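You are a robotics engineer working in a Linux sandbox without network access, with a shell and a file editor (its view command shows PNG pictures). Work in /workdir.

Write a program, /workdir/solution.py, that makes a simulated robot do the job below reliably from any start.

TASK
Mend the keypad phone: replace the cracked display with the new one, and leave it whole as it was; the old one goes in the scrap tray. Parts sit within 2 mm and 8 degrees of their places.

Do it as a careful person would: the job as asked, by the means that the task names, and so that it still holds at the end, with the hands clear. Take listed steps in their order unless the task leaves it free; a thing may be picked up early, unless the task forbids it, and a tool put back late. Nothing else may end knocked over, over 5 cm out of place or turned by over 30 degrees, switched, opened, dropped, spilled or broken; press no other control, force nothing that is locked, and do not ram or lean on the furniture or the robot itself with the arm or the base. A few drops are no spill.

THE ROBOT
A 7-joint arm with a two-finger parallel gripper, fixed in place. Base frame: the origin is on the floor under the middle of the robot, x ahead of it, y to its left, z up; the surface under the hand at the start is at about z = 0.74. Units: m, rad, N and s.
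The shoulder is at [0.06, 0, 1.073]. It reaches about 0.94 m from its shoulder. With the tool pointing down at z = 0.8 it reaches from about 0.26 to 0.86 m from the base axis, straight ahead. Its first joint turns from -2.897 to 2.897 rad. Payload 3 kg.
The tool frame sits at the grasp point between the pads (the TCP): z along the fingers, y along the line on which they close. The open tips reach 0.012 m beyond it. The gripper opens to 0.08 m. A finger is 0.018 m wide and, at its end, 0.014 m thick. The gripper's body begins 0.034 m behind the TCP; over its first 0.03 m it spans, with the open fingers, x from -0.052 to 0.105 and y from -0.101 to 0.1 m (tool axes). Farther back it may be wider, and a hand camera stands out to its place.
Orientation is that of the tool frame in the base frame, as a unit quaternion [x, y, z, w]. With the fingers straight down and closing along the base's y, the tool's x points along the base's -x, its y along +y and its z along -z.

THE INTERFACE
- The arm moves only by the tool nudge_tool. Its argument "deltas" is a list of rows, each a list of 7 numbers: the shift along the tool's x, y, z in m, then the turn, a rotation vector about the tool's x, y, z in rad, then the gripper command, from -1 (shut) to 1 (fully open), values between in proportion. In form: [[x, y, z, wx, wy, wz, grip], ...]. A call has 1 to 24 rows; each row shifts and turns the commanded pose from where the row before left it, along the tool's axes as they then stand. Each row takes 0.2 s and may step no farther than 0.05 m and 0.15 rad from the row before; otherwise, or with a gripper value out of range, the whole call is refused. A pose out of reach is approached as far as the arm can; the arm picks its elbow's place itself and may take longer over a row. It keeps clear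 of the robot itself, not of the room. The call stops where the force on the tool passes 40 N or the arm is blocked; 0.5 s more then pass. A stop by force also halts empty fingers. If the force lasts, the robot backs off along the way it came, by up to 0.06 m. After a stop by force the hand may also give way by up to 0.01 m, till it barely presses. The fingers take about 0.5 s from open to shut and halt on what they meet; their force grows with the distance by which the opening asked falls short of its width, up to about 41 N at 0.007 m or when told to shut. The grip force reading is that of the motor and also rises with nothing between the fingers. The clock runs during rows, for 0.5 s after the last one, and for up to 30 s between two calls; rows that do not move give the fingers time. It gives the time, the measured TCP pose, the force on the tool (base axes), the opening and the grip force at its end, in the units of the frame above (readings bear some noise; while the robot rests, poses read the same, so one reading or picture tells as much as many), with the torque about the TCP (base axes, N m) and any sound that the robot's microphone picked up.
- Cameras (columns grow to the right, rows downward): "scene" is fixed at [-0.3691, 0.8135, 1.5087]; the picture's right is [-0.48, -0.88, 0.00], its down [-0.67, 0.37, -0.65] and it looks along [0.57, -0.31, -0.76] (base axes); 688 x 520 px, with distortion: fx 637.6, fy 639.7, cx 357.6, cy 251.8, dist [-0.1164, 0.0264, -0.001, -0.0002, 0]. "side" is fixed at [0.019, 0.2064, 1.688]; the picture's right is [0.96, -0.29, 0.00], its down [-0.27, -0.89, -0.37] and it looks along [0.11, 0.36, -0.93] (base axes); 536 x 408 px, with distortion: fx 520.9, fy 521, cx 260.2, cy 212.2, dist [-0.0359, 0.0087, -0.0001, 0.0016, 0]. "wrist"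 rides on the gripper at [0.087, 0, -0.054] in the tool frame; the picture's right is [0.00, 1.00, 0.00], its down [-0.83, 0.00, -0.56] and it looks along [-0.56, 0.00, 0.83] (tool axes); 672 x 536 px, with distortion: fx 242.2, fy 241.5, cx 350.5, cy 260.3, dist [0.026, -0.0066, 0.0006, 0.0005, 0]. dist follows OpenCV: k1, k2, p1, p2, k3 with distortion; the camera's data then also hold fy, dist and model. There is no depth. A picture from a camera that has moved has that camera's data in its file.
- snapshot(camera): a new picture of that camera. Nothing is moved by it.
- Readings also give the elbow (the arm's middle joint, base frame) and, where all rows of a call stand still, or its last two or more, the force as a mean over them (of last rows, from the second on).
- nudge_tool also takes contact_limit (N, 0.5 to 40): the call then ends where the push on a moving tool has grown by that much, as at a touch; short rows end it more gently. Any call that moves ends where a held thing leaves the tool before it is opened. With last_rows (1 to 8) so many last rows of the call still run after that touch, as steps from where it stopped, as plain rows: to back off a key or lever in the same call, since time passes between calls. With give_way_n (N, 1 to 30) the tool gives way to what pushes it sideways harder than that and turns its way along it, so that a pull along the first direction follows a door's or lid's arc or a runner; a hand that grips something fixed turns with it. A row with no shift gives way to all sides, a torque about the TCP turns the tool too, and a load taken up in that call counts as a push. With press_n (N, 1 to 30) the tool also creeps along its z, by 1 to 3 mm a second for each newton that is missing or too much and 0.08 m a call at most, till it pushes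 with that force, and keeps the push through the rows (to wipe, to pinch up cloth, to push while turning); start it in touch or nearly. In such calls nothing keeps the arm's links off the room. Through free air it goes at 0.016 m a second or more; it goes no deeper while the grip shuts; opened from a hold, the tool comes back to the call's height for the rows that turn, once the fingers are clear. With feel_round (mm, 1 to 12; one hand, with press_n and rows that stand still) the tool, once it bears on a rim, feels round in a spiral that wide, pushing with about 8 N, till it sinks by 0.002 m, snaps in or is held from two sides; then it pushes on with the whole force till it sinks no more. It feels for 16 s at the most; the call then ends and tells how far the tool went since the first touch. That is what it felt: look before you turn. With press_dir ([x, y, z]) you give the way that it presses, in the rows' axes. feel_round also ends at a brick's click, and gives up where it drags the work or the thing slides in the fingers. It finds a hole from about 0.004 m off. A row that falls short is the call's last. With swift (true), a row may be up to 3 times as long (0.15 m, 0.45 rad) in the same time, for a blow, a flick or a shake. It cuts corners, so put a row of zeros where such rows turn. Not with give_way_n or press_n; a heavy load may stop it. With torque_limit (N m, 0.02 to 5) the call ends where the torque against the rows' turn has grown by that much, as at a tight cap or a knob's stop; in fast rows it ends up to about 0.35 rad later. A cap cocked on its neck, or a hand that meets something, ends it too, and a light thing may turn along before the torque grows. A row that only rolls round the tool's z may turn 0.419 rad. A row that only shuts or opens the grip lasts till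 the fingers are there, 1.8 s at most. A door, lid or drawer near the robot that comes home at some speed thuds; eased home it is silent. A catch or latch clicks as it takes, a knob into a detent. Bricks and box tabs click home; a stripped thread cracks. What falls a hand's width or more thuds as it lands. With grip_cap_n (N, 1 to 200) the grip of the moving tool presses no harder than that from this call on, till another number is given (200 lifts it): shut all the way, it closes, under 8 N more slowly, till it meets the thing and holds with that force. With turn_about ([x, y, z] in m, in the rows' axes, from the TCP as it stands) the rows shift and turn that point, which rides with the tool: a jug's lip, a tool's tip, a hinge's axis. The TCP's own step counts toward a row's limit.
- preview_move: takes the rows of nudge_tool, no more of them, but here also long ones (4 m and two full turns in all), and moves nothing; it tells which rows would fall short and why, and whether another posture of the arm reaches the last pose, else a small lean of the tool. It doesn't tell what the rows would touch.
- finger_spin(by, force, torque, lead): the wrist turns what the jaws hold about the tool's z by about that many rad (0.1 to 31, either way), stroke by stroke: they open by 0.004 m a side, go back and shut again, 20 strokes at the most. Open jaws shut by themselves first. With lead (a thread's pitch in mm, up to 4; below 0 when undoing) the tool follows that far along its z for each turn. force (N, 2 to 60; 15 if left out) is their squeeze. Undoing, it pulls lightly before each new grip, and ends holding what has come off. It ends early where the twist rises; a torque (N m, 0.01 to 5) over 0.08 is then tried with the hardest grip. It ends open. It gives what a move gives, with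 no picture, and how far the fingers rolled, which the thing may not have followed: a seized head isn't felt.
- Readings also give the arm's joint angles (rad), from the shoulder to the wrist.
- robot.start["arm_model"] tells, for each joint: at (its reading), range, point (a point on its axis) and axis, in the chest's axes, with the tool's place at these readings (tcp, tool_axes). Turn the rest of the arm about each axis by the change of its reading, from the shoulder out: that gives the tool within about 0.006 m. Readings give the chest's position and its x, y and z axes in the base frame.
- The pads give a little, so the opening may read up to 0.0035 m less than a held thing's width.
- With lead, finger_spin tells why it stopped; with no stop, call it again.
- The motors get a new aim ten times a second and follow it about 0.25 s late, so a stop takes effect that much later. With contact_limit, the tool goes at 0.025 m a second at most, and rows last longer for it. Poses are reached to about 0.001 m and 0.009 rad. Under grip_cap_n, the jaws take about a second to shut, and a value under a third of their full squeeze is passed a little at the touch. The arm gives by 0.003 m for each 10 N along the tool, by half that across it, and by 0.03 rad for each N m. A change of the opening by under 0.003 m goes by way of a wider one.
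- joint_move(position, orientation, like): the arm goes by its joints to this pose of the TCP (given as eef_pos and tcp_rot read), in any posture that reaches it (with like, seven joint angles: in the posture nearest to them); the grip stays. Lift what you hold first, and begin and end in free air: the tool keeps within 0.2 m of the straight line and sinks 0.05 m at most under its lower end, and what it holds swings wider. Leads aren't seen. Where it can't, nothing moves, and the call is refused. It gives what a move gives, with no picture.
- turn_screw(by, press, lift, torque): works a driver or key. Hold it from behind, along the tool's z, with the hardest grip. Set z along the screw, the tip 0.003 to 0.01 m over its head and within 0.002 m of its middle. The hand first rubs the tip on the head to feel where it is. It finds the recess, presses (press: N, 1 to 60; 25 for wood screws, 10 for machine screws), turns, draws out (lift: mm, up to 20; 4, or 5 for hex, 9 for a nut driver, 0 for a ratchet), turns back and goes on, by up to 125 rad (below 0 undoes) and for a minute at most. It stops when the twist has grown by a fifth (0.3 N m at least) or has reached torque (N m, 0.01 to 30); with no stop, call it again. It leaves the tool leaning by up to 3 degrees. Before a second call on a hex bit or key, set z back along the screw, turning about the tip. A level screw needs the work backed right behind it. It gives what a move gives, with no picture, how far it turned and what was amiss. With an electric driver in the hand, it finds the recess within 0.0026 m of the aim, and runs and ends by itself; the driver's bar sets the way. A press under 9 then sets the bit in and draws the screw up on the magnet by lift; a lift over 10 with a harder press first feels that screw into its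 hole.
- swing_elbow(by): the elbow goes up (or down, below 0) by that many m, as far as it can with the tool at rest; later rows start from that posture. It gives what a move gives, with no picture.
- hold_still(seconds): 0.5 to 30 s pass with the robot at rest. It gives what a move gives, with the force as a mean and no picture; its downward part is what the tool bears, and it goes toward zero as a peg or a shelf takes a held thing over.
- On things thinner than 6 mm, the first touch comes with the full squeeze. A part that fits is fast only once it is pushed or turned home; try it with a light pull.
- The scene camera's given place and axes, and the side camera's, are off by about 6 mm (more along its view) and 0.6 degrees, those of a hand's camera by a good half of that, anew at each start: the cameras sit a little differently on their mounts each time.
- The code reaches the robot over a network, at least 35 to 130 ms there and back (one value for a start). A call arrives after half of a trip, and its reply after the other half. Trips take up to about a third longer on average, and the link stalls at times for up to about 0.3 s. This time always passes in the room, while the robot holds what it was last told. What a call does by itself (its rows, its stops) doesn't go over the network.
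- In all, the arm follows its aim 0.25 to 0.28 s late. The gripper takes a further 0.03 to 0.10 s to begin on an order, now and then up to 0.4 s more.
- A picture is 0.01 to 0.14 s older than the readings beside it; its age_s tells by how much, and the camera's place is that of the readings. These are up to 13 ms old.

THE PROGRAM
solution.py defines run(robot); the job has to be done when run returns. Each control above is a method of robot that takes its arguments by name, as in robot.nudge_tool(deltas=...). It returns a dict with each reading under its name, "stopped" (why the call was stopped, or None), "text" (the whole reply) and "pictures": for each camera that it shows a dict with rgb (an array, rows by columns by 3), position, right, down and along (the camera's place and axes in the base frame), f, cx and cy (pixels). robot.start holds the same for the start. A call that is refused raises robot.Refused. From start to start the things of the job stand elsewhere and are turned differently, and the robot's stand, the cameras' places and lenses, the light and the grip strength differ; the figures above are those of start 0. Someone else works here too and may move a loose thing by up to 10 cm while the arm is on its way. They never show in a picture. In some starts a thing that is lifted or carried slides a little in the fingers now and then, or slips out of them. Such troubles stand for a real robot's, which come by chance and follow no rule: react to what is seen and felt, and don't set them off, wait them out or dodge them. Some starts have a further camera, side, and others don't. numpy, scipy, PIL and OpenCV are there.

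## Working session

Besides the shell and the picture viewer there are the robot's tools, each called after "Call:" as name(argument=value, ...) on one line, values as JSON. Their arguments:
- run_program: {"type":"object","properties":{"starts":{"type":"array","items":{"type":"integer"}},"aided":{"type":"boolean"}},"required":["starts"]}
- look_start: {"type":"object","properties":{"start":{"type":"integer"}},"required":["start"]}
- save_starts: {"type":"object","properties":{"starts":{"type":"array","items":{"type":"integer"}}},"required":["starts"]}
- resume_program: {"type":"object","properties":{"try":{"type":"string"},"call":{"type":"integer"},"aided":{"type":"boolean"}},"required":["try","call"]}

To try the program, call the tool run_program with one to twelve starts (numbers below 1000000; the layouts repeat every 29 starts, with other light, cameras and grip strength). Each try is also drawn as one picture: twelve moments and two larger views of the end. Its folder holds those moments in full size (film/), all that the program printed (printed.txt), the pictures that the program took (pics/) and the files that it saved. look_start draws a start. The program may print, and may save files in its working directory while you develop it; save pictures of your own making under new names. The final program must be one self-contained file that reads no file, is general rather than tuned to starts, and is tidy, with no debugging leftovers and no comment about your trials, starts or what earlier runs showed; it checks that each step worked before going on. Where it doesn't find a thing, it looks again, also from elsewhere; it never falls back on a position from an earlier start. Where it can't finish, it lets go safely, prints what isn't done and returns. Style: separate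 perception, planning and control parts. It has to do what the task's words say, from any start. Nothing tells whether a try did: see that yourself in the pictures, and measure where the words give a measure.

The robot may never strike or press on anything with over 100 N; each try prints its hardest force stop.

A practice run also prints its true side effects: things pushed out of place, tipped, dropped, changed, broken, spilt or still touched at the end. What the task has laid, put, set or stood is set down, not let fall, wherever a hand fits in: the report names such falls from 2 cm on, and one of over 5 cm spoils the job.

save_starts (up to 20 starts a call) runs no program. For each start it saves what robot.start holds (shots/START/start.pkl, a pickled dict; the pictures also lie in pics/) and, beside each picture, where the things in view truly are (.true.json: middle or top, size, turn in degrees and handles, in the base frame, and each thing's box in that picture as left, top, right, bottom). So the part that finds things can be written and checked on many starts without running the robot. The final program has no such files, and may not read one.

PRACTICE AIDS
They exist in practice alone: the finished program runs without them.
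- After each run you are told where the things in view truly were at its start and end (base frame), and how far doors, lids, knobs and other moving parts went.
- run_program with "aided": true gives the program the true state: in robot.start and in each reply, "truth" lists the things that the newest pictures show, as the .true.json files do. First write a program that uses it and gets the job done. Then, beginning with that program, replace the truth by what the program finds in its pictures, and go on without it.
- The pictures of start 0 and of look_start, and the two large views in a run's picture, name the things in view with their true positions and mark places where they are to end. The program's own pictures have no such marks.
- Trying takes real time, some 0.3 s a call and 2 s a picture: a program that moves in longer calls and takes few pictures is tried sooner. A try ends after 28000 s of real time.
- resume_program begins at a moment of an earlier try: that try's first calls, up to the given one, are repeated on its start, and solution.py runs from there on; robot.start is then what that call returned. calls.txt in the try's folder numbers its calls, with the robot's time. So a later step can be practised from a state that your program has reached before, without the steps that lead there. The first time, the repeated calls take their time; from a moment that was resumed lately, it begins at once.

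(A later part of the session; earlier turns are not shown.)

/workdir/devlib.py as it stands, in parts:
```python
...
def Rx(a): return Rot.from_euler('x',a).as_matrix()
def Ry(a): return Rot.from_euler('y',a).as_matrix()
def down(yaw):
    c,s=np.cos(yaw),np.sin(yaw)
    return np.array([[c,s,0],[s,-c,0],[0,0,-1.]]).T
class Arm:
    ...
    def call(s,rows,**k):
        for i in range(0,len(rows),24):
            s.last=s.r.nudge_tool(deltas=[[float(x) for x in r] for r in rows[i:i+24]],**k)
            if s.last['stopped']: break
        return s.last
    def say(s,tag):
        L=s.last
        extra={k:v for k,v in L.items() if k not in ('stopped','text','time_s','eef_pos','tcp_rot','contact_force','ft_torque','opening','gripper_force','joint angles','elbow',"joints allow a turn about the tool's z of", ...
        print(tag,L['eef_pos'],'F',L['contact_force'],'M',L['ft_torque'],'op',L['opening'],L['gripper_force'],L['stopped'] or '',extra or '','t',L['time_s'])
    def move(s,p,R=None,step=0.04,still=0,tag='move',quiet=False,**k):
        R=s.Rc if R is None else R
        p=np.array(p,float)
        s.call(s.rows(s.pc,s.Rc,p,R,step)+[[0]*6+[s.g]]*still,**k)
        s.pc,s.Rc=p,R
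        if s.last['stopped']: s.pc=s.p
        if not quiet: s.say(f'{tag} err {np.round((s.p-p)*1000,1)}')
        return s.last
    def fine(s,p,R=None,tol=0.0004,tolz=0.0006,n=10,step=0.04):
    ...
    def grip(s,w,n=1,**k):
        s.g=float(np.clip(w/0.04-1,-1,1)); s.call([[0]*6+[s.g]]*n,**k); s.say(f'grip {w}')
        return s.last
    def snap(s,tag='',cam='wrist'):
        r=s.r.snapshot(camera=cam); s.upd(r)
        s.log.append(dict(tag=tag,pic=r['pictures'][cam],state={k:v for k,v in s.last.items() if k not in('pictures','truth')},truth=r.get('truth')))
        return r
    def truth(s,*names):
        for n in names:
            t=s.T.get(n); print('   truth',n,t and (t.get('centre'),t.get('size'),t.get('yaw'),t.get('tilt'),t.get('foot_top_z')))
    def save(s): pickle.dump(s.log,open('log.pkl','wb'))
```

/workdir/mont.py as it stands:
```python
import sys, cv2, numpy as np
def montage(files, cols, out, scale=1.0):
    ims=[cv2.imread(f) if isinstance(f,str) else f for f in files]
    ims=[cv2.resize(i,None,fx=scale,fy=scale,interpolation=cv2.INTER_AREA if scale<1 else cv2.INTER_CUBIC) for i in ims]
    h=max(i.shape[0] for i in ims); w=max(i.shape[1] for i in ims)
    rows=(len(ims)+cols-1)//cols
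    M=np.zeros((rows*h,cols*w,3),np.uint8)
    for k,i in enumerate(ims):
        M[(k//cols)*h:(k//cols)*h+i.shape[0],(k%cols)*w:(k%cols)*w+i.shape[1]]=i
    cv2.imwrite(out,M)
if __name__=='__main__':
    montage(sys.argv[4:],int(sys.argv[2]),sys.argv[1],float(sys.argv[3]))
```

View /workdir/v/a.png

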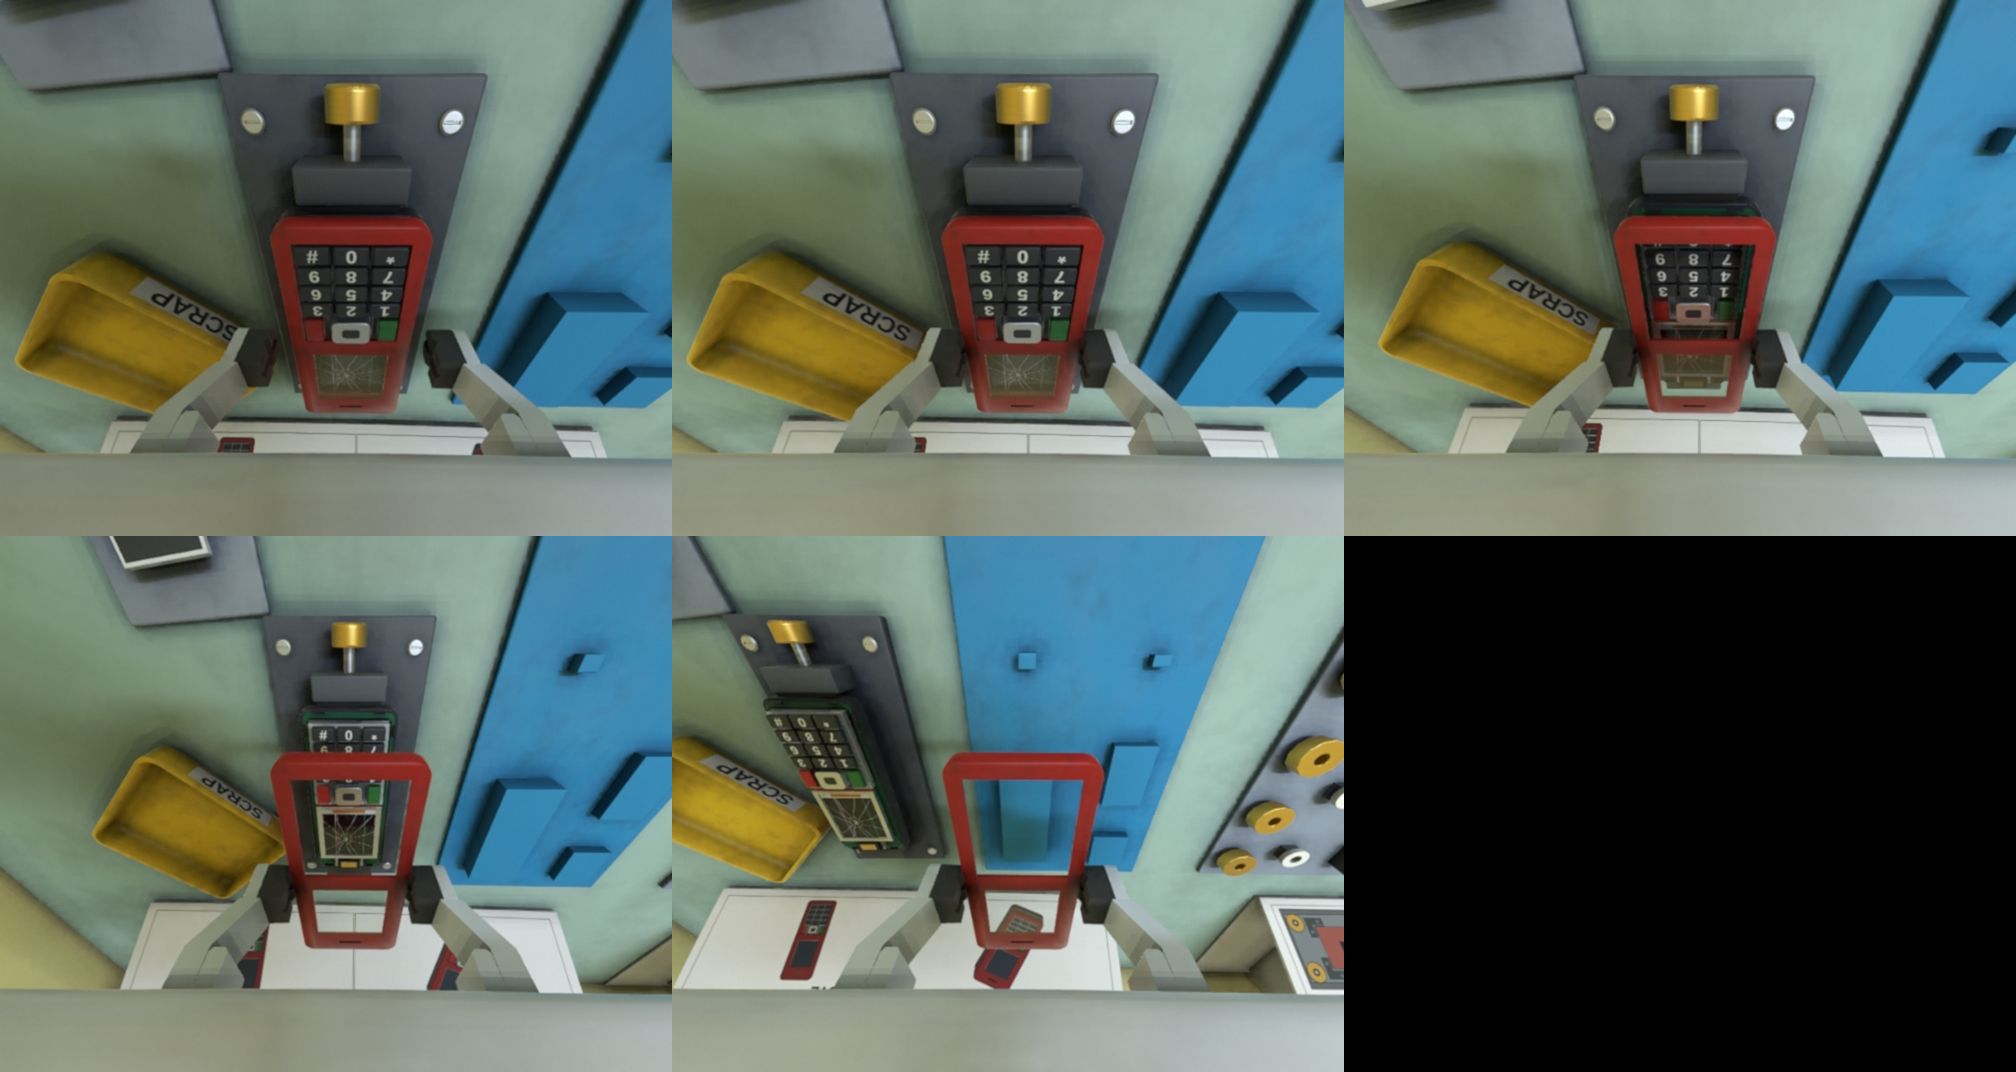

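```bash
cd /workdir; cat > solution.py <<'E'
import sys; sys.path.insert(0,'/workdir')
from devlib import *
def run(robot):
    a=Arm(robot)
    c=np.array(a.T['front cover']['centre']); c[2]=0
    R=down(-np.pi/2)
    a.move(c+[0,0,0.95],R,quiet=True)
    def view(target,dist,yaw,tilt=0,roll=0):
        Rv=down(-np.pi/2+yaw)@Ry(tilt)@Rx(roll)
        along=Rv@np.array([-0.56,0,0.83]); cam=np.array(target)-along*dist
        p=cam-Rv@np.array([0.087,0,-0.054])
        assert p[2]>0.80,p
        a.move(p,Rv,still=3,quiet=True); a.snap(f'{target} {dist} {yaw} {tilt}')
        pic=a.log[-1]['pic']
        print(np.round(p,3),'cam in tool',np.round(a.R.T@(pic['position']-a.p),4))
    t=c+[0,-0.01,0.77]
    for yaw in (0,0.7,1.4,-0.7,-1.4):
        view(t,0.17,yaw); view(t,0.22,yaw,0.35)
    view(t,0.17,0,0.55); view(t,0.2,0,0,0.3); view(t,0.2,0,0,-0.3)
    t=c+[-0.155,0.03,0.755]
    for yaw in (0,0.8,1.4,-0.8,-1.4):
        view(t,0.19,yaw); view(t,0.24,yaw,0.35)
    t=c+[-0.155,-0.07,0.755]
    for yaw in (0,1.0,-1.0):
        view(t,0.18,yaw)
    t=np.array(a.T['new display']['centre'])
    for yaw in (0,1.0,-1.0):
        view(t,0.16,yaw)
    view(t,0.16,0,0.5)
    t=np.array(a.T['scrap']['top'])
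    for yaw in (0,0.6,-0.6):
        view(t,0.22,yaw,0.2)
    a.save()
E
```

```text
(no output)
```

Call:
run_program(starts=[0], aided=true)

```text
start 0: the program ran to its end; ended at 91 s after 67 calls; force stops 0; side effects: none; picture: runs/008_start0/film.png
truly, at the start (base frame, m): new display middle [0.197, 0.468, 0.755], turned 8.0 degrees; keypad middle [0.12, 0.572, 0.774], turned 0.0 degrees; menu rocker middle [0.12, 0.588, 0.777], turned 0.0 degrees; display frame middle [0.12, 0.625, 0.773], turned 0.0 degrees; front cover middle [0.12, 0.6, 0.774], turned 0.0 degrees; cracked display middle [0.12, 0.621, 0.772], turned 0.0 degrees; scrap top [0.237, 0.643, 0.744], turned -46.0 degrees; thumb nut middle [-0.193, 0.529, 0.752], turned 180.0 degrees; nylon washer middle [-0.238, 0.481, 0.755], turned 0.0 degrees; thumb nut middle [-0.193, 0.582, 0.752], turned 180.0 degrees; nylon washer middle [-0.238, 0.547, 0.755], turned 0.0 degrees; work rest middle [-0.035, 0.585, 0.75], turned 0.0 degrees; corner block middle [-0.301, 0.48, 0.753], turned 0.0 degrees; thumb nut middle [-0.193, 0.634, 0.752], turned 180.0 degrees; nylon washer middle [-0.238, 0.613, 0.755], turned 0.0 degrees; fittings board middle [-0.25, 0.58, 0.746], turned 0.0 degrees
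truly, at the end (base frame, m): new display middle [0.197, 0.468, 0.755], turned 8.0 degrees; ear speaker middle [0.12, 0.649, 0.774], turned 0.0 degrees; keypad middle [0.12, 0.572, 0.774], turned 0.0 degrees; menu rocker middle [0.12, 0.588, 0.777], turned 0.0 degrees; display frame middle [0.12, 0.625, 0.773], turned 0.0 degrees; front cover middle [0.12, 0.6, 0.774], turned 0.0 degrees; cracked display middle [0.12, 0.621, 0.772], turned 0.0 degrees; scrap top [0.237, 0.643, 0.744], turned -46.0 degrees; scrap tray middle [0.237, 0.643, 0.751], turned -46.0 degrees; display rest middle [0.197, 0.468, 0.746], turned 5.0 degrees; keypad phone leaflet middle [0.117, 0.846, 0.873], turned -1.0 degrees; work rest middle [-0.035, 0.585, 0.75], turned 0.0 degrees; thumb nut middle [-0.193, 0.634, 0.752], turned 180.0 degrees; thumb nut middle [-0.193, 0.687, 0.752], turned 180.0 degrees; thumb nut middle [-0.193, 0.582, 0.752], turned 180.0 degrees
[0.12  0.582 0.857] cam in tool [ 0.0859  0.0004 -0.0535]
[0.12  0.6   0.903] cam in tool [ 0.0859  0.0001 -0.0536]
[0.125 0.584 0.857] cam in tool [ 0.0859 -0.0005 -0.0533]
[0.113 0.598 0.903] cam in tool [ 0.0862 -0.0003 -0.0536]
[0.128 0.589 0.857] cam in tool [ 0.0865 -0.0007 -0.0535]
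[0.11  0.592 0.903] cam in tool [ 0.0865 -0.0009 -0.0534]
[0.115 0.584 0.857] cam in tool [ 0.0862  0.0004 -0.0532]
[0.127 0.598 0.903] cam in tool [ 0.0861  0.0004 -0.0537]
[0.112 0.589 0.857] cam in tool [ 0.0865  0.0008 -0.0536]
[0.13  0.592 0.903] cam in tool [ 0.0866  0.0007 -0.0539]
[0.12  0.629 0.849] cam in tool [ 0.0861 -0.0003 -0.0543]
[0.087 0.565 0.877] cam in tool [ 0.0859 -0.0003 -0.0536]
[0.153 0.565 0.877] cam in tool [ 0.0859  0.0001 -0.0538]
[-0.035  0.611  0.859] cam in tool [ 0.086   0.     -0.0535]
[-0.035  0.635  0.908] cam in tool [ 0.0854 -0.     -0.0539]
[-0.021  0.616  0.859] cam in tool [ 0.0863 -0.0004 -0.0535]
[-0.039  0.634  0.908] cam in tool [ 0.086  -0.0009 -0.0538]
[-0.016  0.627  0.859] cam in tool [ 0.0864 -0.0007 -0.0537]
[-0.04   0.631  0.908] cam in tool [ 0.0863 -0.0007 -0.0535]
[-0.049  0.616  0.859] cam in tool [ 0.0859  0.0006 -0.0538]
[-0.031  0.634  0.908] cam in tool [ 0.0865  0.0006 -0.0538]
[-0.054  0.627  0.859] cam in tool [ 0.0868  0.0005 -0.0539]
[-0.03   0.631  0.908] cam in tool [ 0.0866  0.0004 -0.0534]
[-0.035  0.516  0.85 ] cam in tool [ 0.0859  0.     -0.0533]
[-0.023  0.523  0.85 ] cam in tool [ 0.0863 -0.0008 -0.0534]
[-0.047  0.523  0.85 ] cam in tool [ 0.0864  0.0007 -0.0534]
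[0.197 0.465 0.834] cam in tool [ 0.0859  0.0003 -0.0536]
[0.199 0.467 0.834] cam in tool [ 0.0862 -0.0007 -0.0535]
[0.195 0.467 0.834] cam in tool [ 0.0862  0.0007 -0.0539]
[0.197 0.503 0.825] cam in tool [ 0.0861  0.     -0.0538]
[0.237 0.633 0.877] cam in tool [ 0.0859  0.0003 -0.0538]
[0.243 0.635 0.877] cam in tool [ 0.0862 -0.0005 -0.0536]
[0.231 0.635 0.877] cam in tool [ 0.0862  0.0004 -0.0537]
```

```bash
cd /workdir; d=$(ls -d runs/* | tail -1); echo $d; python3 mont.py v/a.png 6 0.5 $(ls $d/pics/*wrist.png | tail -n +2)
```

```text
runs/008_start0
```

View /workdir/v/a.png

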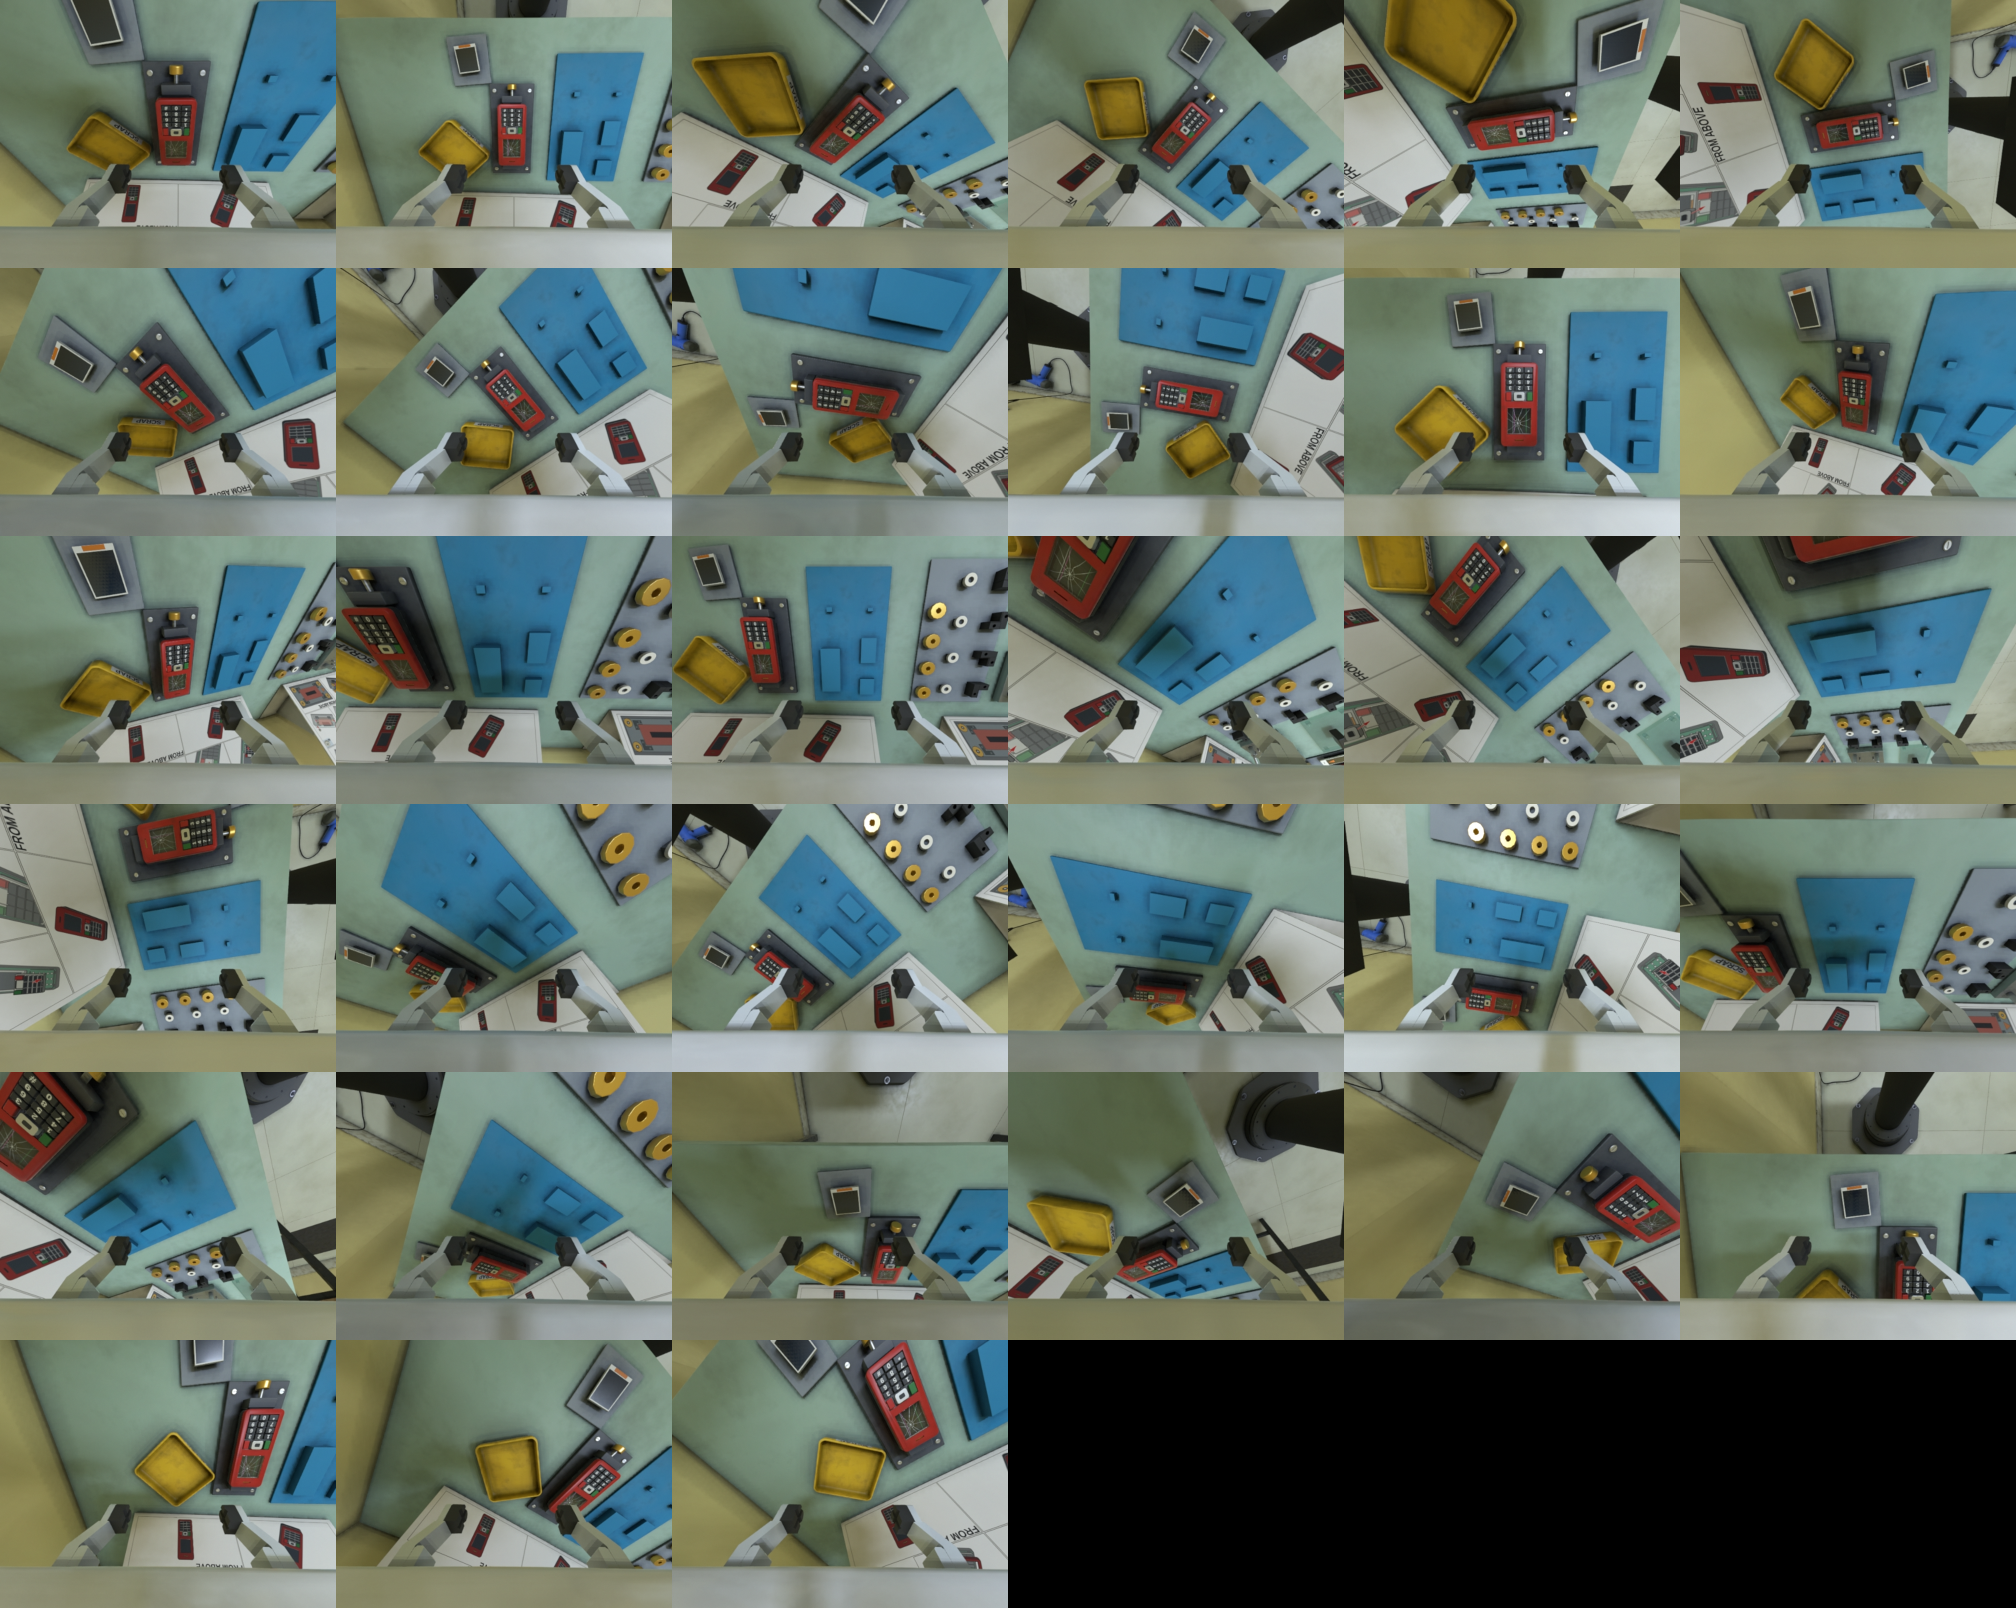

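```bash
cd /workdir; cat > vis.py <<'E'
import numpy as np, cv2, pickle
from scipy.spatial.transform import Rotation as Rot
np.set_printoptions(suppress=True,linewidth=200,precision=4)
def orth(M):
    u,s,v=np.linalg.svd(M); return u@v
class Cam:
    def __init__(s,pic,he=None,pos=None):
        s.rgb=pic['rgb']; s.R=orth(np.array([pic['right'],pic['down'],pic['along']]).T); s.p=np.array(pic['position'],float) if pos is None else pos
        s.f=np.array([pic['f'],pic.get('fy',pic['f'])]); s.c=np.array([pic['cx'],pic['cy']]); s.d=np.array(pic.get('dist',np.zeros(5)))
        if he is not None:
            s.p=s.p+s.R@he[:3]; s.R=s.R@Rot.from_rotvec(he[3:6]).as_matrix()
    def proj(s,P):
        q=(np.asarray(P)-s.p)@s.R
        z=np.maximum(q[...,2],1e-4); x=q[...,0]/z; y=q[...,1]/z; r2=np.minimum(x*x+y*y,4)
        k1,k2,p1,p2,k3=s.d; k=1+r2*(k1+r2*(k2+r2*k3))
        return np.stack([x*k+2*p1*x*y+p2*(r2+2*x*x),y*k+p1*(r2+2*y*y)+2*p2*x*y],-1)*s.f+s.c
    def ray(s,uv):
        K=np.array([[s.f[0],0,s.c[0]],[0,s.f[1],s.c[1]],[0,0,1]])
        n=cv2.undistortPoints(np.asarray(uv,float).reshape(-1,1,2),K,s.d).reshape(-1,2)
        return np.c_[n,np.ones(len(n))]@s.R.T
    def plane(s,uv,z):
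        r=s.ray(uv); return s.p+r*((z-s.p[2])/r[:,2])[:,None]
    def ortho(s,x0,x1,y0,y1,z,res,interp=cv2.INTER_CUBIC):
        X,Y=np.meshgrid(np.arange(x0,x1+res/2,res),np.arange(y1,y0-res/2,-res))
        uv=s.proj(np.stack([X,Y,np.full_like(X,z)],-1)).astype(np.float32)
        return cv2.remap(s.rgb,uv[...,0],uv[...,1],interp),uv
E
cat > ba.py <<'E'
from vis import *
import sys
from scipy.optimize import least_squares
L=pickle.load(open(sys.argv[1]+'/log.pkl','rb'))
cams=[Cam(l['pic']) for l in L]
sift=cv2.SIFT_create(contrastThreshold=0.02)
F=[]
for c in cams:
    res=0.0005;x0,x1,y0,y1=-0.3,0.33,0.4,0.85
    im,uv=c.ortho(x0,x1,y0,y1,0.76,res)
    m=((uv[...,0]>8)&(uv[...,0]<664)&(uv[...,1]>8)&(uv[...,1]<440)&~((uv[...,1]>320)&(np.abs(uv[...,0]-350)>80))).astype(np.uint8)
    kp,de=sift.detectAndCompute(cv2.cvtColor(im,cv2.COLOR_RGB2GRAY),m)
    keep=[i for i,k in enumerate(kp) if k.size<14]
    P=np.array([[x0+(kp[i].pt[0]-0.25)*res,y1-(kp[i].pt[1]-0.25)*res,0.76] for i in keep]); 
    F.append((c.proj(P),de[keep],P))
print([len(f[0]) for f in F])
par={}
def find(a):
    while par.setdefault(a,a)!=a: a=par[a]
    return a
bf=cv2.BFMatcher()
for i in range(len(cams)):
    for j in range(i+1,len(cams)):
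        ri=cams[i].ray(F[i][0]); rj=cams[j].ray(F[j][0]); b=cams[j].p-cams[i].p
        for m,n in bf.knnMatch(F[i][1],F[j][1],k=2):
            if m.distance<0.7*n.distance and m.distance<200:
                nn=np.cross(ri[m.queryIdx],rj[m.trainIdx]); d=abs(nn@b)/np.linalg.norm(nn)
                if d<0.004 and np.linalg.norm(F[i][2][m.queryIdx]-F[j][2][m.trainIdx])<0.04: par[find((i,m.queryIdx))]=find((j,m.trainIdx))
tr={}
for k in list(par): tr.setdefault(find(k),[]).append(k)
tr=[t for t in tr.values() if len(t)>=4 and len(set(i for i,_ in t))==len(t)]
print(len(tr),sum(map(len,tr)))
vi=np.array([i for t in tr for i,_ in t]); ti=np.array([n for n,t in enumerate(tr) for _ in t]); uv=np.array([F[i][0][k] for t in tr for i,k in t])
pickle.dump((vi,ti,uv),open(sys.argv[1]+'/tracks.pkl','wb'))
E
cat > ba2.py <<'E'
from vis import *
import sys
from scipy.optimize import least_squares
L=pickle.load(open(sys.argv[1]+'/log.pkl','rb'))
vi,ti,uv=pickle.load(open(sys.argv[1]+'/tracks.pkl','rb'))
N=len(L)
c0=[Cam(l['pic']) for l in L]
nrm=np.zeros((len(uv),3))
for i in range(N): nrm[vi==i]=c0[i].ray(uv[vi==i])@c0[i].R
E=np.array([l['state']['eef_pos'] for l in L]); ER=Rot.from_quat([l['state']['tcp_rot'] for l in L]).as_matrix()
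CP=np.array([c.p for c in c0]); CR=np.array([c.R for c in c0])
# relation between tcp reading and camera reading
A=np.concatenate([np.c_[CR[i],np.eye(3)] for i in range(N)]); b=(CP-E).ravel()
x=np.linalg.lstsq(A,b,rcond=None)[0]; print('cam-eef: in cam axes',x[:3],'base',x[3:],'rms',(A@x-b).reshape(-1,3).std(0)*1000)
tcam=x[:3]
rel=Rot.from_matrix(np.einsum('nji,njk->nik',ER,CR)); m=rel.mean(); print('rel rot',m.as_matrix(),'scatter',(m.inv()*rel).as_rotvec().std(0)*1000)
w=np.ones(len(uv))
def resid(P,R,ret=False):
    d=np.einsum('nij,nj->ni',R[vi],nrm); d/=np.linalg.norm(d,axis=1)[:,None]
    M=(np.eye(3)-d[:,:,None]*d[:,None,:])*w[:,None,None]
    A=np.zeros((ti.max()+1,3,3)); b=np.zeros((ti.max()+1,3))
    np.add.at(A,ti,M); np.add.at(b,ti,np.einsum('nij,nj->ni',M,P[vi]))
    X=np.linalg.solve(A+1e-12*np.eye(3),b[...,None])[...,0]
    q=np.einsum('nji,nj->ni',R[vi],X[ti]-P[vi])
    r=(q[:,:2]/q[:,2:]-nrm[:,:2])*242
    return (r,X) if ret else (r*np.sqrt(w)[:,None]).ravel()
def model(name,x):
    R=CR@Rot.from_rotvec(x[3:6]).as_matrix()
    if name=='cam': return CP+CR@x[:3],R
    if name=='eef': return E+CR@(tcam+x[:3]),R
    if name=='eefR': 
        C=ER@m.as_matrix(); return E+C@(tcam+x[:3]),C@Rot.from_rotvec(x[3:6]).as_matrix()
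    if name=='cam+baserot': return CP+CR@x[:3],Rot.from_rotvec(x[6:9]).as_matrix()@R
    if name=='cam+scale': return CP+CR@x[:3]+(CP-CP.mean(0))*x[6:9],R
for name,n in (('cam',6),('eef',6),('eefR',6),('cam+baserot',9),('cam+scale',9)):
    x=np.zeros(n); w[:]=1
    for it in range(6):
        x=least_squares(lambda x:resid(*model(name,x)),x,x_scale=1e-3).x
        r,X=resid(*model(name,x),ret=True); e=np.linalg.norm(r,axis=1); w=1/(1+(e/(2 if it<1 else 0.6))**2)**2
    print(name,x*1000,'median px',np.median(e))
    if name=='cam':
        he=x.copy(); print('per view',np.array([np.r_[(r[vi==i]*w[vi==i,None]).sum(0)/w[vi==i].sum()] for i in range(N)]).T.round(2))
np.save(sys.argv[1]+'/he.npy',he)
E
python3 ba.py runs/008_start0 && python3 ba2.py runs/008_start0
```

```text
[383, 391, 543, 410, 732, 484, 561, 491, 578, 594, 491, 339, 550, 518, 603, 287, 629, 313, 592, 266, 413, 223, 427, 267, 460, 251, 175, 194, 352, 85, 486, 376, 591]
266 1924
cam-eef: in cam axes [-0.0001 -0.0416 -0.0929] base [-0.      0.0007  0.    ] rms [0.11   0.152  0.1946]
rel rot [[-0.0007 -0.8275 -0.5615]
 [ 1.     -0.0004 -0.0007]
 [ 0.0004 -0.5615  0.8275]] scatter [0.9117 1.026  0.9294]
cam [ 0.5957  0.4275 -5.8157 -0.6455 -3.5435 -5.4987] median px 0.2984777335189399
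per view [[-0.08 -0.06 -0.01 -0.04  0.01  0.06 -0.09  0.04 -0.01 -0.03 -0.01  0.03  0.09 -0.03 -0.03  0.09  0.08  0.06 -0.04  0.    0.05  0.08  0.11  0.11 -0.04 -0.06  0.08  0.08 -0.2   0.06 -0.08  0.01
   0.01]
 [-0.03  0.01  0.04  0.1  -0.04  0.05  0.05  0.06 -0.01 -0.03 -0.02  0.06 -0.02 -0.04 -0.11  0.04  0.07 -0.01 -0.17 -0.06  0.02 -0.22  0.02 -0.02 -0.05 -0.05  0.08  0.08 -0.11 -0.02 -0.07  0.02
   0.01]]
eef [ 0.5871  0.538  -5.958  -0.5343 -3.4123 -5.5134] median px 0.2998221417014581
eefR [ 0.7358  0.5732 -5.8961 -0.8977 -4.0564 -5.5298] median px 0.31660645396704934
cam+baserot [ 0.6316  0.4643 -5.7877 -0.4188 -3.7176 -5.4423  0.7606  0.3583  0.1372] median px 0.2934597723529885
cam+scale [   0.1274    0.0909   -1.2375   -0.6236   -3.5456   -5.4854 -785.8702 -785.7743 -785.7625] median px 0.2937015009076409
```

```bash
cd /workdir; cat >> vis.py <<'E'
def mosaic(cams,x0,x1,y0,y1,z,res,grid=0.01,org=(0,0),mode='median'):
    S=[]
    for c in cams:
        im,uv=c.ortho(x0,x1,y0,y1,z,res)
        m=((uv[...,0]>2)&(uv[...,0]<669)&(uv[...,1]>2)&(uv[...,1]<445)&~((uv[...,1]>322)&(np.abs(uv[...,0]-350)>75)))
        im=im.astype(np.float32); im[~m]=np.nan; S.append(im)
    import warnings; warnings.simplefilter('ignore')
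    M=np.nanmedian(S,0) if mode=='median' else np.nanmean(S,0)
    M=np.nan_to_num(M).astype(np.uint8)[...,::-1].copy()
    if grid:
        for k in range(int(np.ceil((x0-org[0])/grid)),int((x1-org[0])/grid)+1):
            u=int(round((k*grid+org[0]-x0)/res)); cv2.line(M,(u,0),(u,8),(0,255,255)); cv2.putText(M,f'{k*grid*1000:.0f}',(u-8,20),0,0.35,(0,255,255))
            for j in range(int(np.ceil((y0-org[1])/grid)),int((y1-org[1])/grid)+1):
                v=int(round((y1-j*grid-org[1])/res)); cv2.drawMarker(M,(u,v),(0,255,255),cv2.MARKER_CROSS,3)
        for j in range(int(np.ceil((y0-org[1])/grid)),int((y1-org[1])/grid)+1):
            v=int(round((y1-j*grid-org[1])/res)); cv2.putText(M,f'{j*grid*1000:.0f}',(0,v+4),0,0.35,(0,255,255))
    return M
E
python3 - <<'E'
from vis import *
from mont import montage
L=pickle.load(open('runs/008_start0/log.pkl','rb')); he=np.load('runs/008_start0/he.npy')
C=[Cam(l['pic'],he) for l in L]
ims=[mosaic(C[13:26],-0.12,0.05,0.445,0.725,z,0.00035,org=(-0.035,0.585)) for z in (0.743,0.751,0.755,0.759)]
montage(ims,4,'v/a.png')
ims=[mosaic(C[:13],0.07,0.17,0.49,0.7,z,0.0002,org=(0.12,0.6)) for z in (0.746,0.768,0.778)]
montage(ims,4,'v/b.png')
E
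```

```text
(no output)
```

View /workdir/v/a.png

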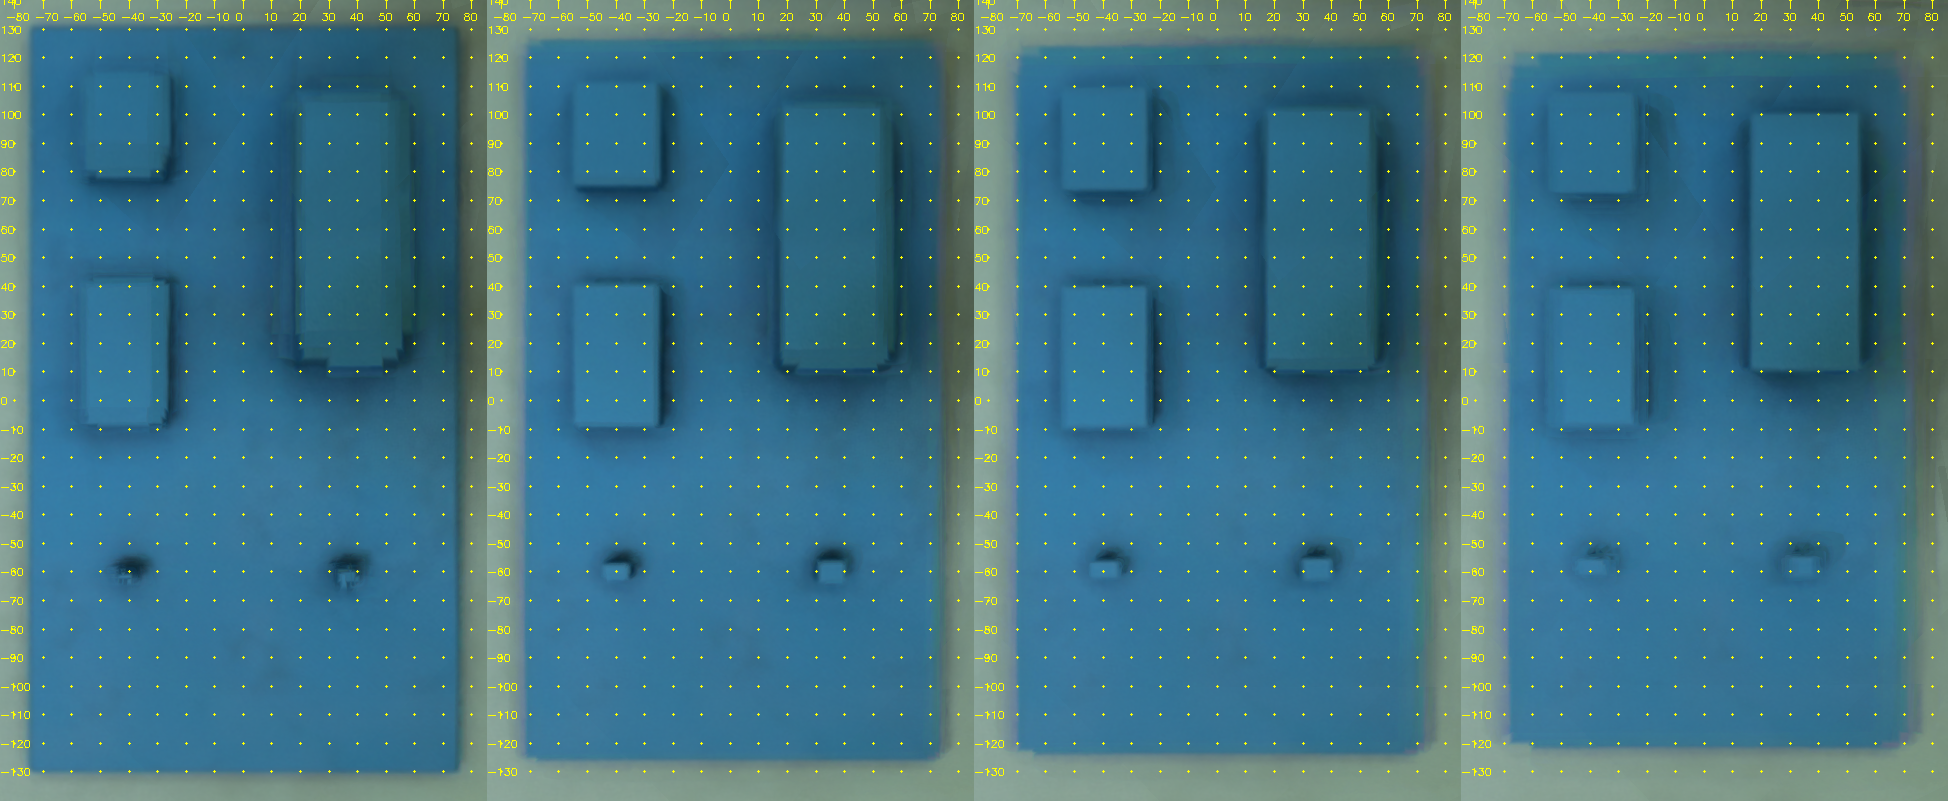

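View /workdir/v/b.png

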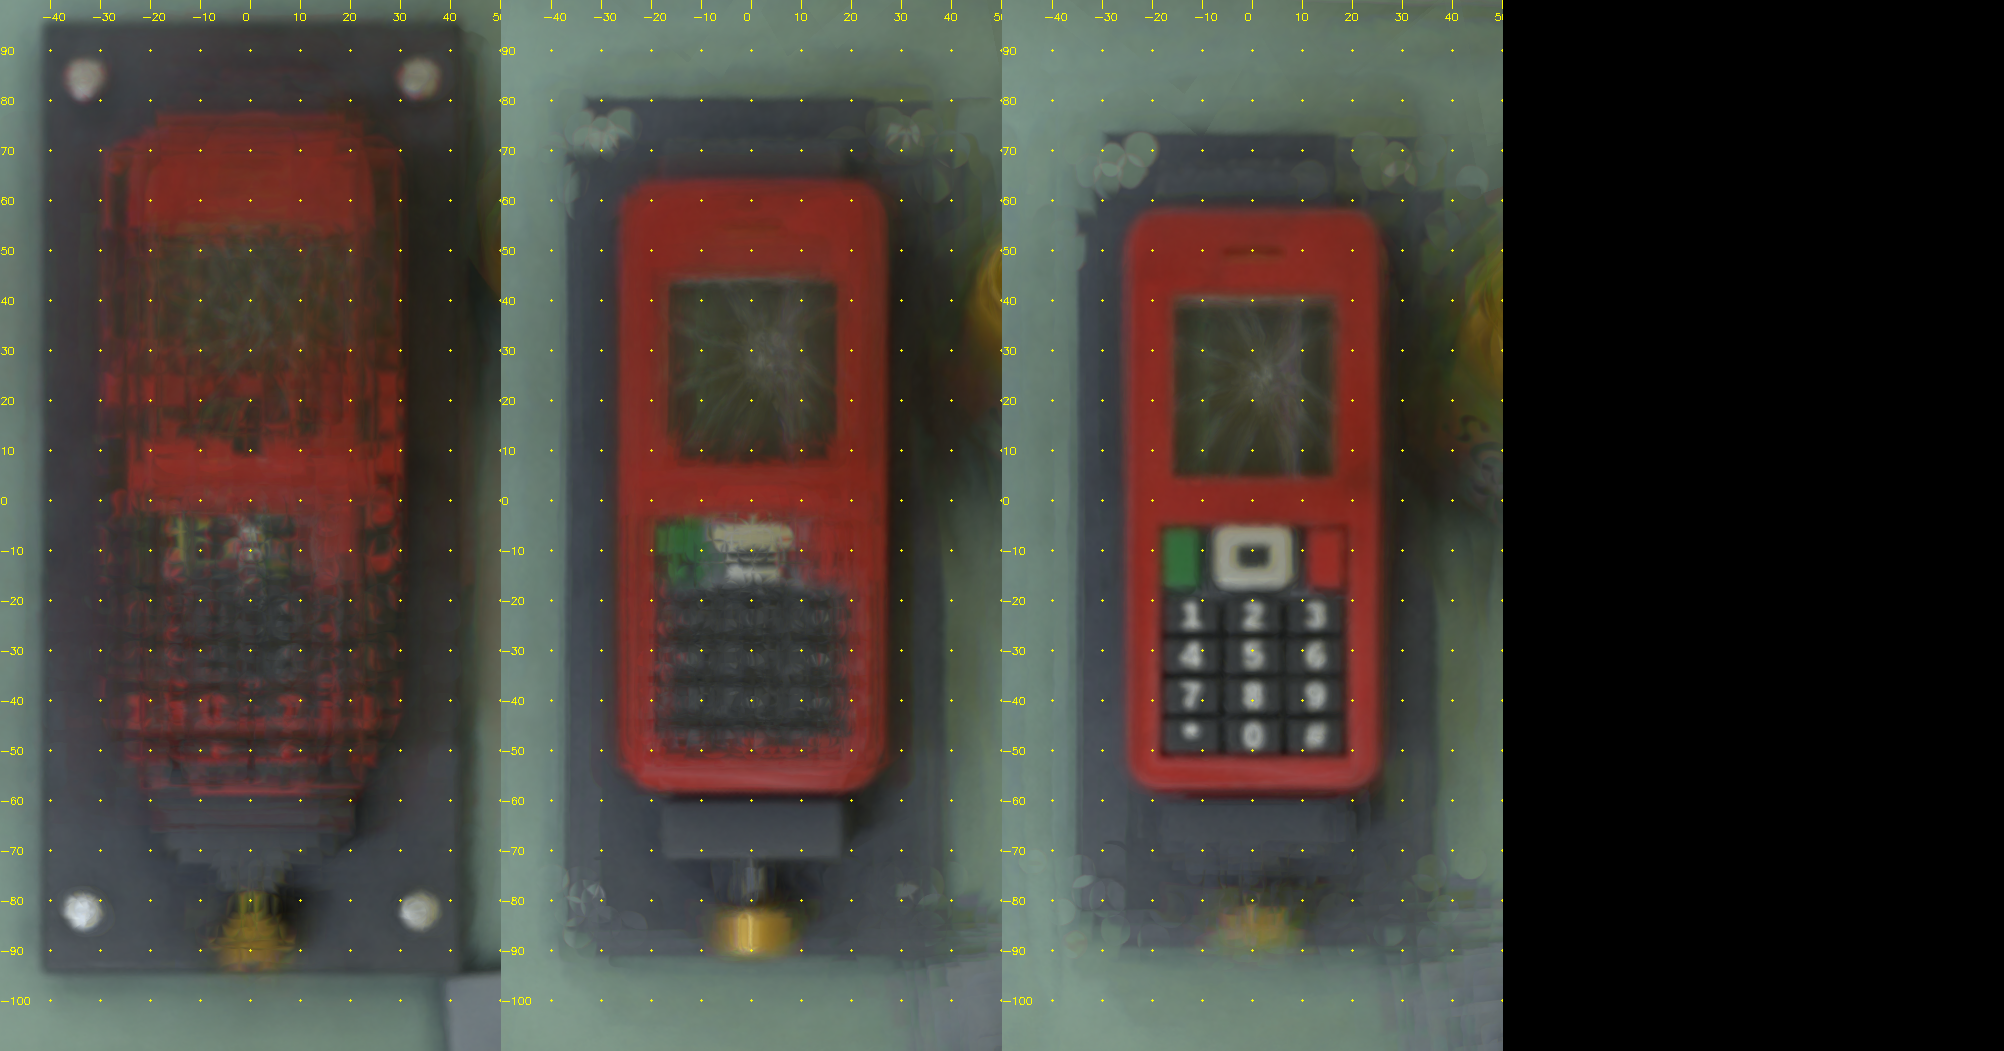

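```bash
cd /workdir; cat >> devlib.py <<'E'
    def view(s,target,dist,yaw,tilt=0,roll=0,tag='',base=-np.pi/2,zmin=0.797):
        Rv=down(base+yaw)@Ry(tilt)@Rx(roll)
        along=Rv@np.array([-0.56,0,0.83]); cam=np.array(target)-along*dist
        p=cam-Rv@np.array([0.087,0,-0.054])
        assert p[2]>zmin,p
        s.move(p,Rv,still=3,quiet=True); s.snap(tag)
    def survey(s,t,tag):
        s.move(np.r_[s.pc[:2],max(s.pc[2],0.83)],quiet=True)
        s.grip(0.08)
        t=np.array(t); up=np.array([0,0,max(0,0.775-t[2])])
        t=t+up
        for yaw in (0,0.8,1.5): s.view(t,0.125,yaw,0.0,tag=tag)
        s.view(t,0.125,0.8,0.3,tag=tag); s.view(t,0.13,0,0.5,tag=tag); s.view(t,0.125,-0.8,0.3,tag=tag)
        for yaw in (-1.5,-0.8): s.view(t,0.125,yaw,0.0,tag=tag)
        s.move(np.r_[t[:2],0.83],down(-np.pi/2),quiet=True)
E
cat > solution.py <<'E'
import sys; sys.path.insert(0,'/workdir')
from devlib import *
def run(robot):
    a=Arm(robot)
    c=np.array([0.12,0.5993,0]); m=c+[-0.155,-0.015,0]
    R=down(-np.pi/2)
    a.move(c+[0,0,0.95],R)
    a.grip(0.066)
    a.move(c+[0,0,0.80],R)
    a.fine(c+[0,0,0.7835])
    a.grip(0,n=3)
    a.move(a.pc+[0,0,0.008],step=0.001)
    a.move(a.pc+[0,0,0.03],step=0.01); a.snap('cover held')
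    q=m+[0.035,0.055,0]
    a.move(q+[0,0,0.82],step=0.03)
    a.fine(q+[0,0,0.777])
    a.move(q+[0,0,0.76],step=0.001,contact_limit=3); print(a.last['text']); a.snap('cover down'); a.truth('front cover')
    a.call([[0]*6+[-1]]*3); a.say('still')
    a.grip(0.066,n=2); a.snap('released'); a.truth('front cover')
    a.survey(c+[0,-0.02,0.775],'open low')
    a.survey(c+[0,0.035,0.775],'open high')
    a.survey(q+[0,0,0.775],'cover')
    a.truth('front cover','ear speaker','display frame','keypad','menu rocker','cracked display')
    a.save()
E
```

```text
(no output)
```

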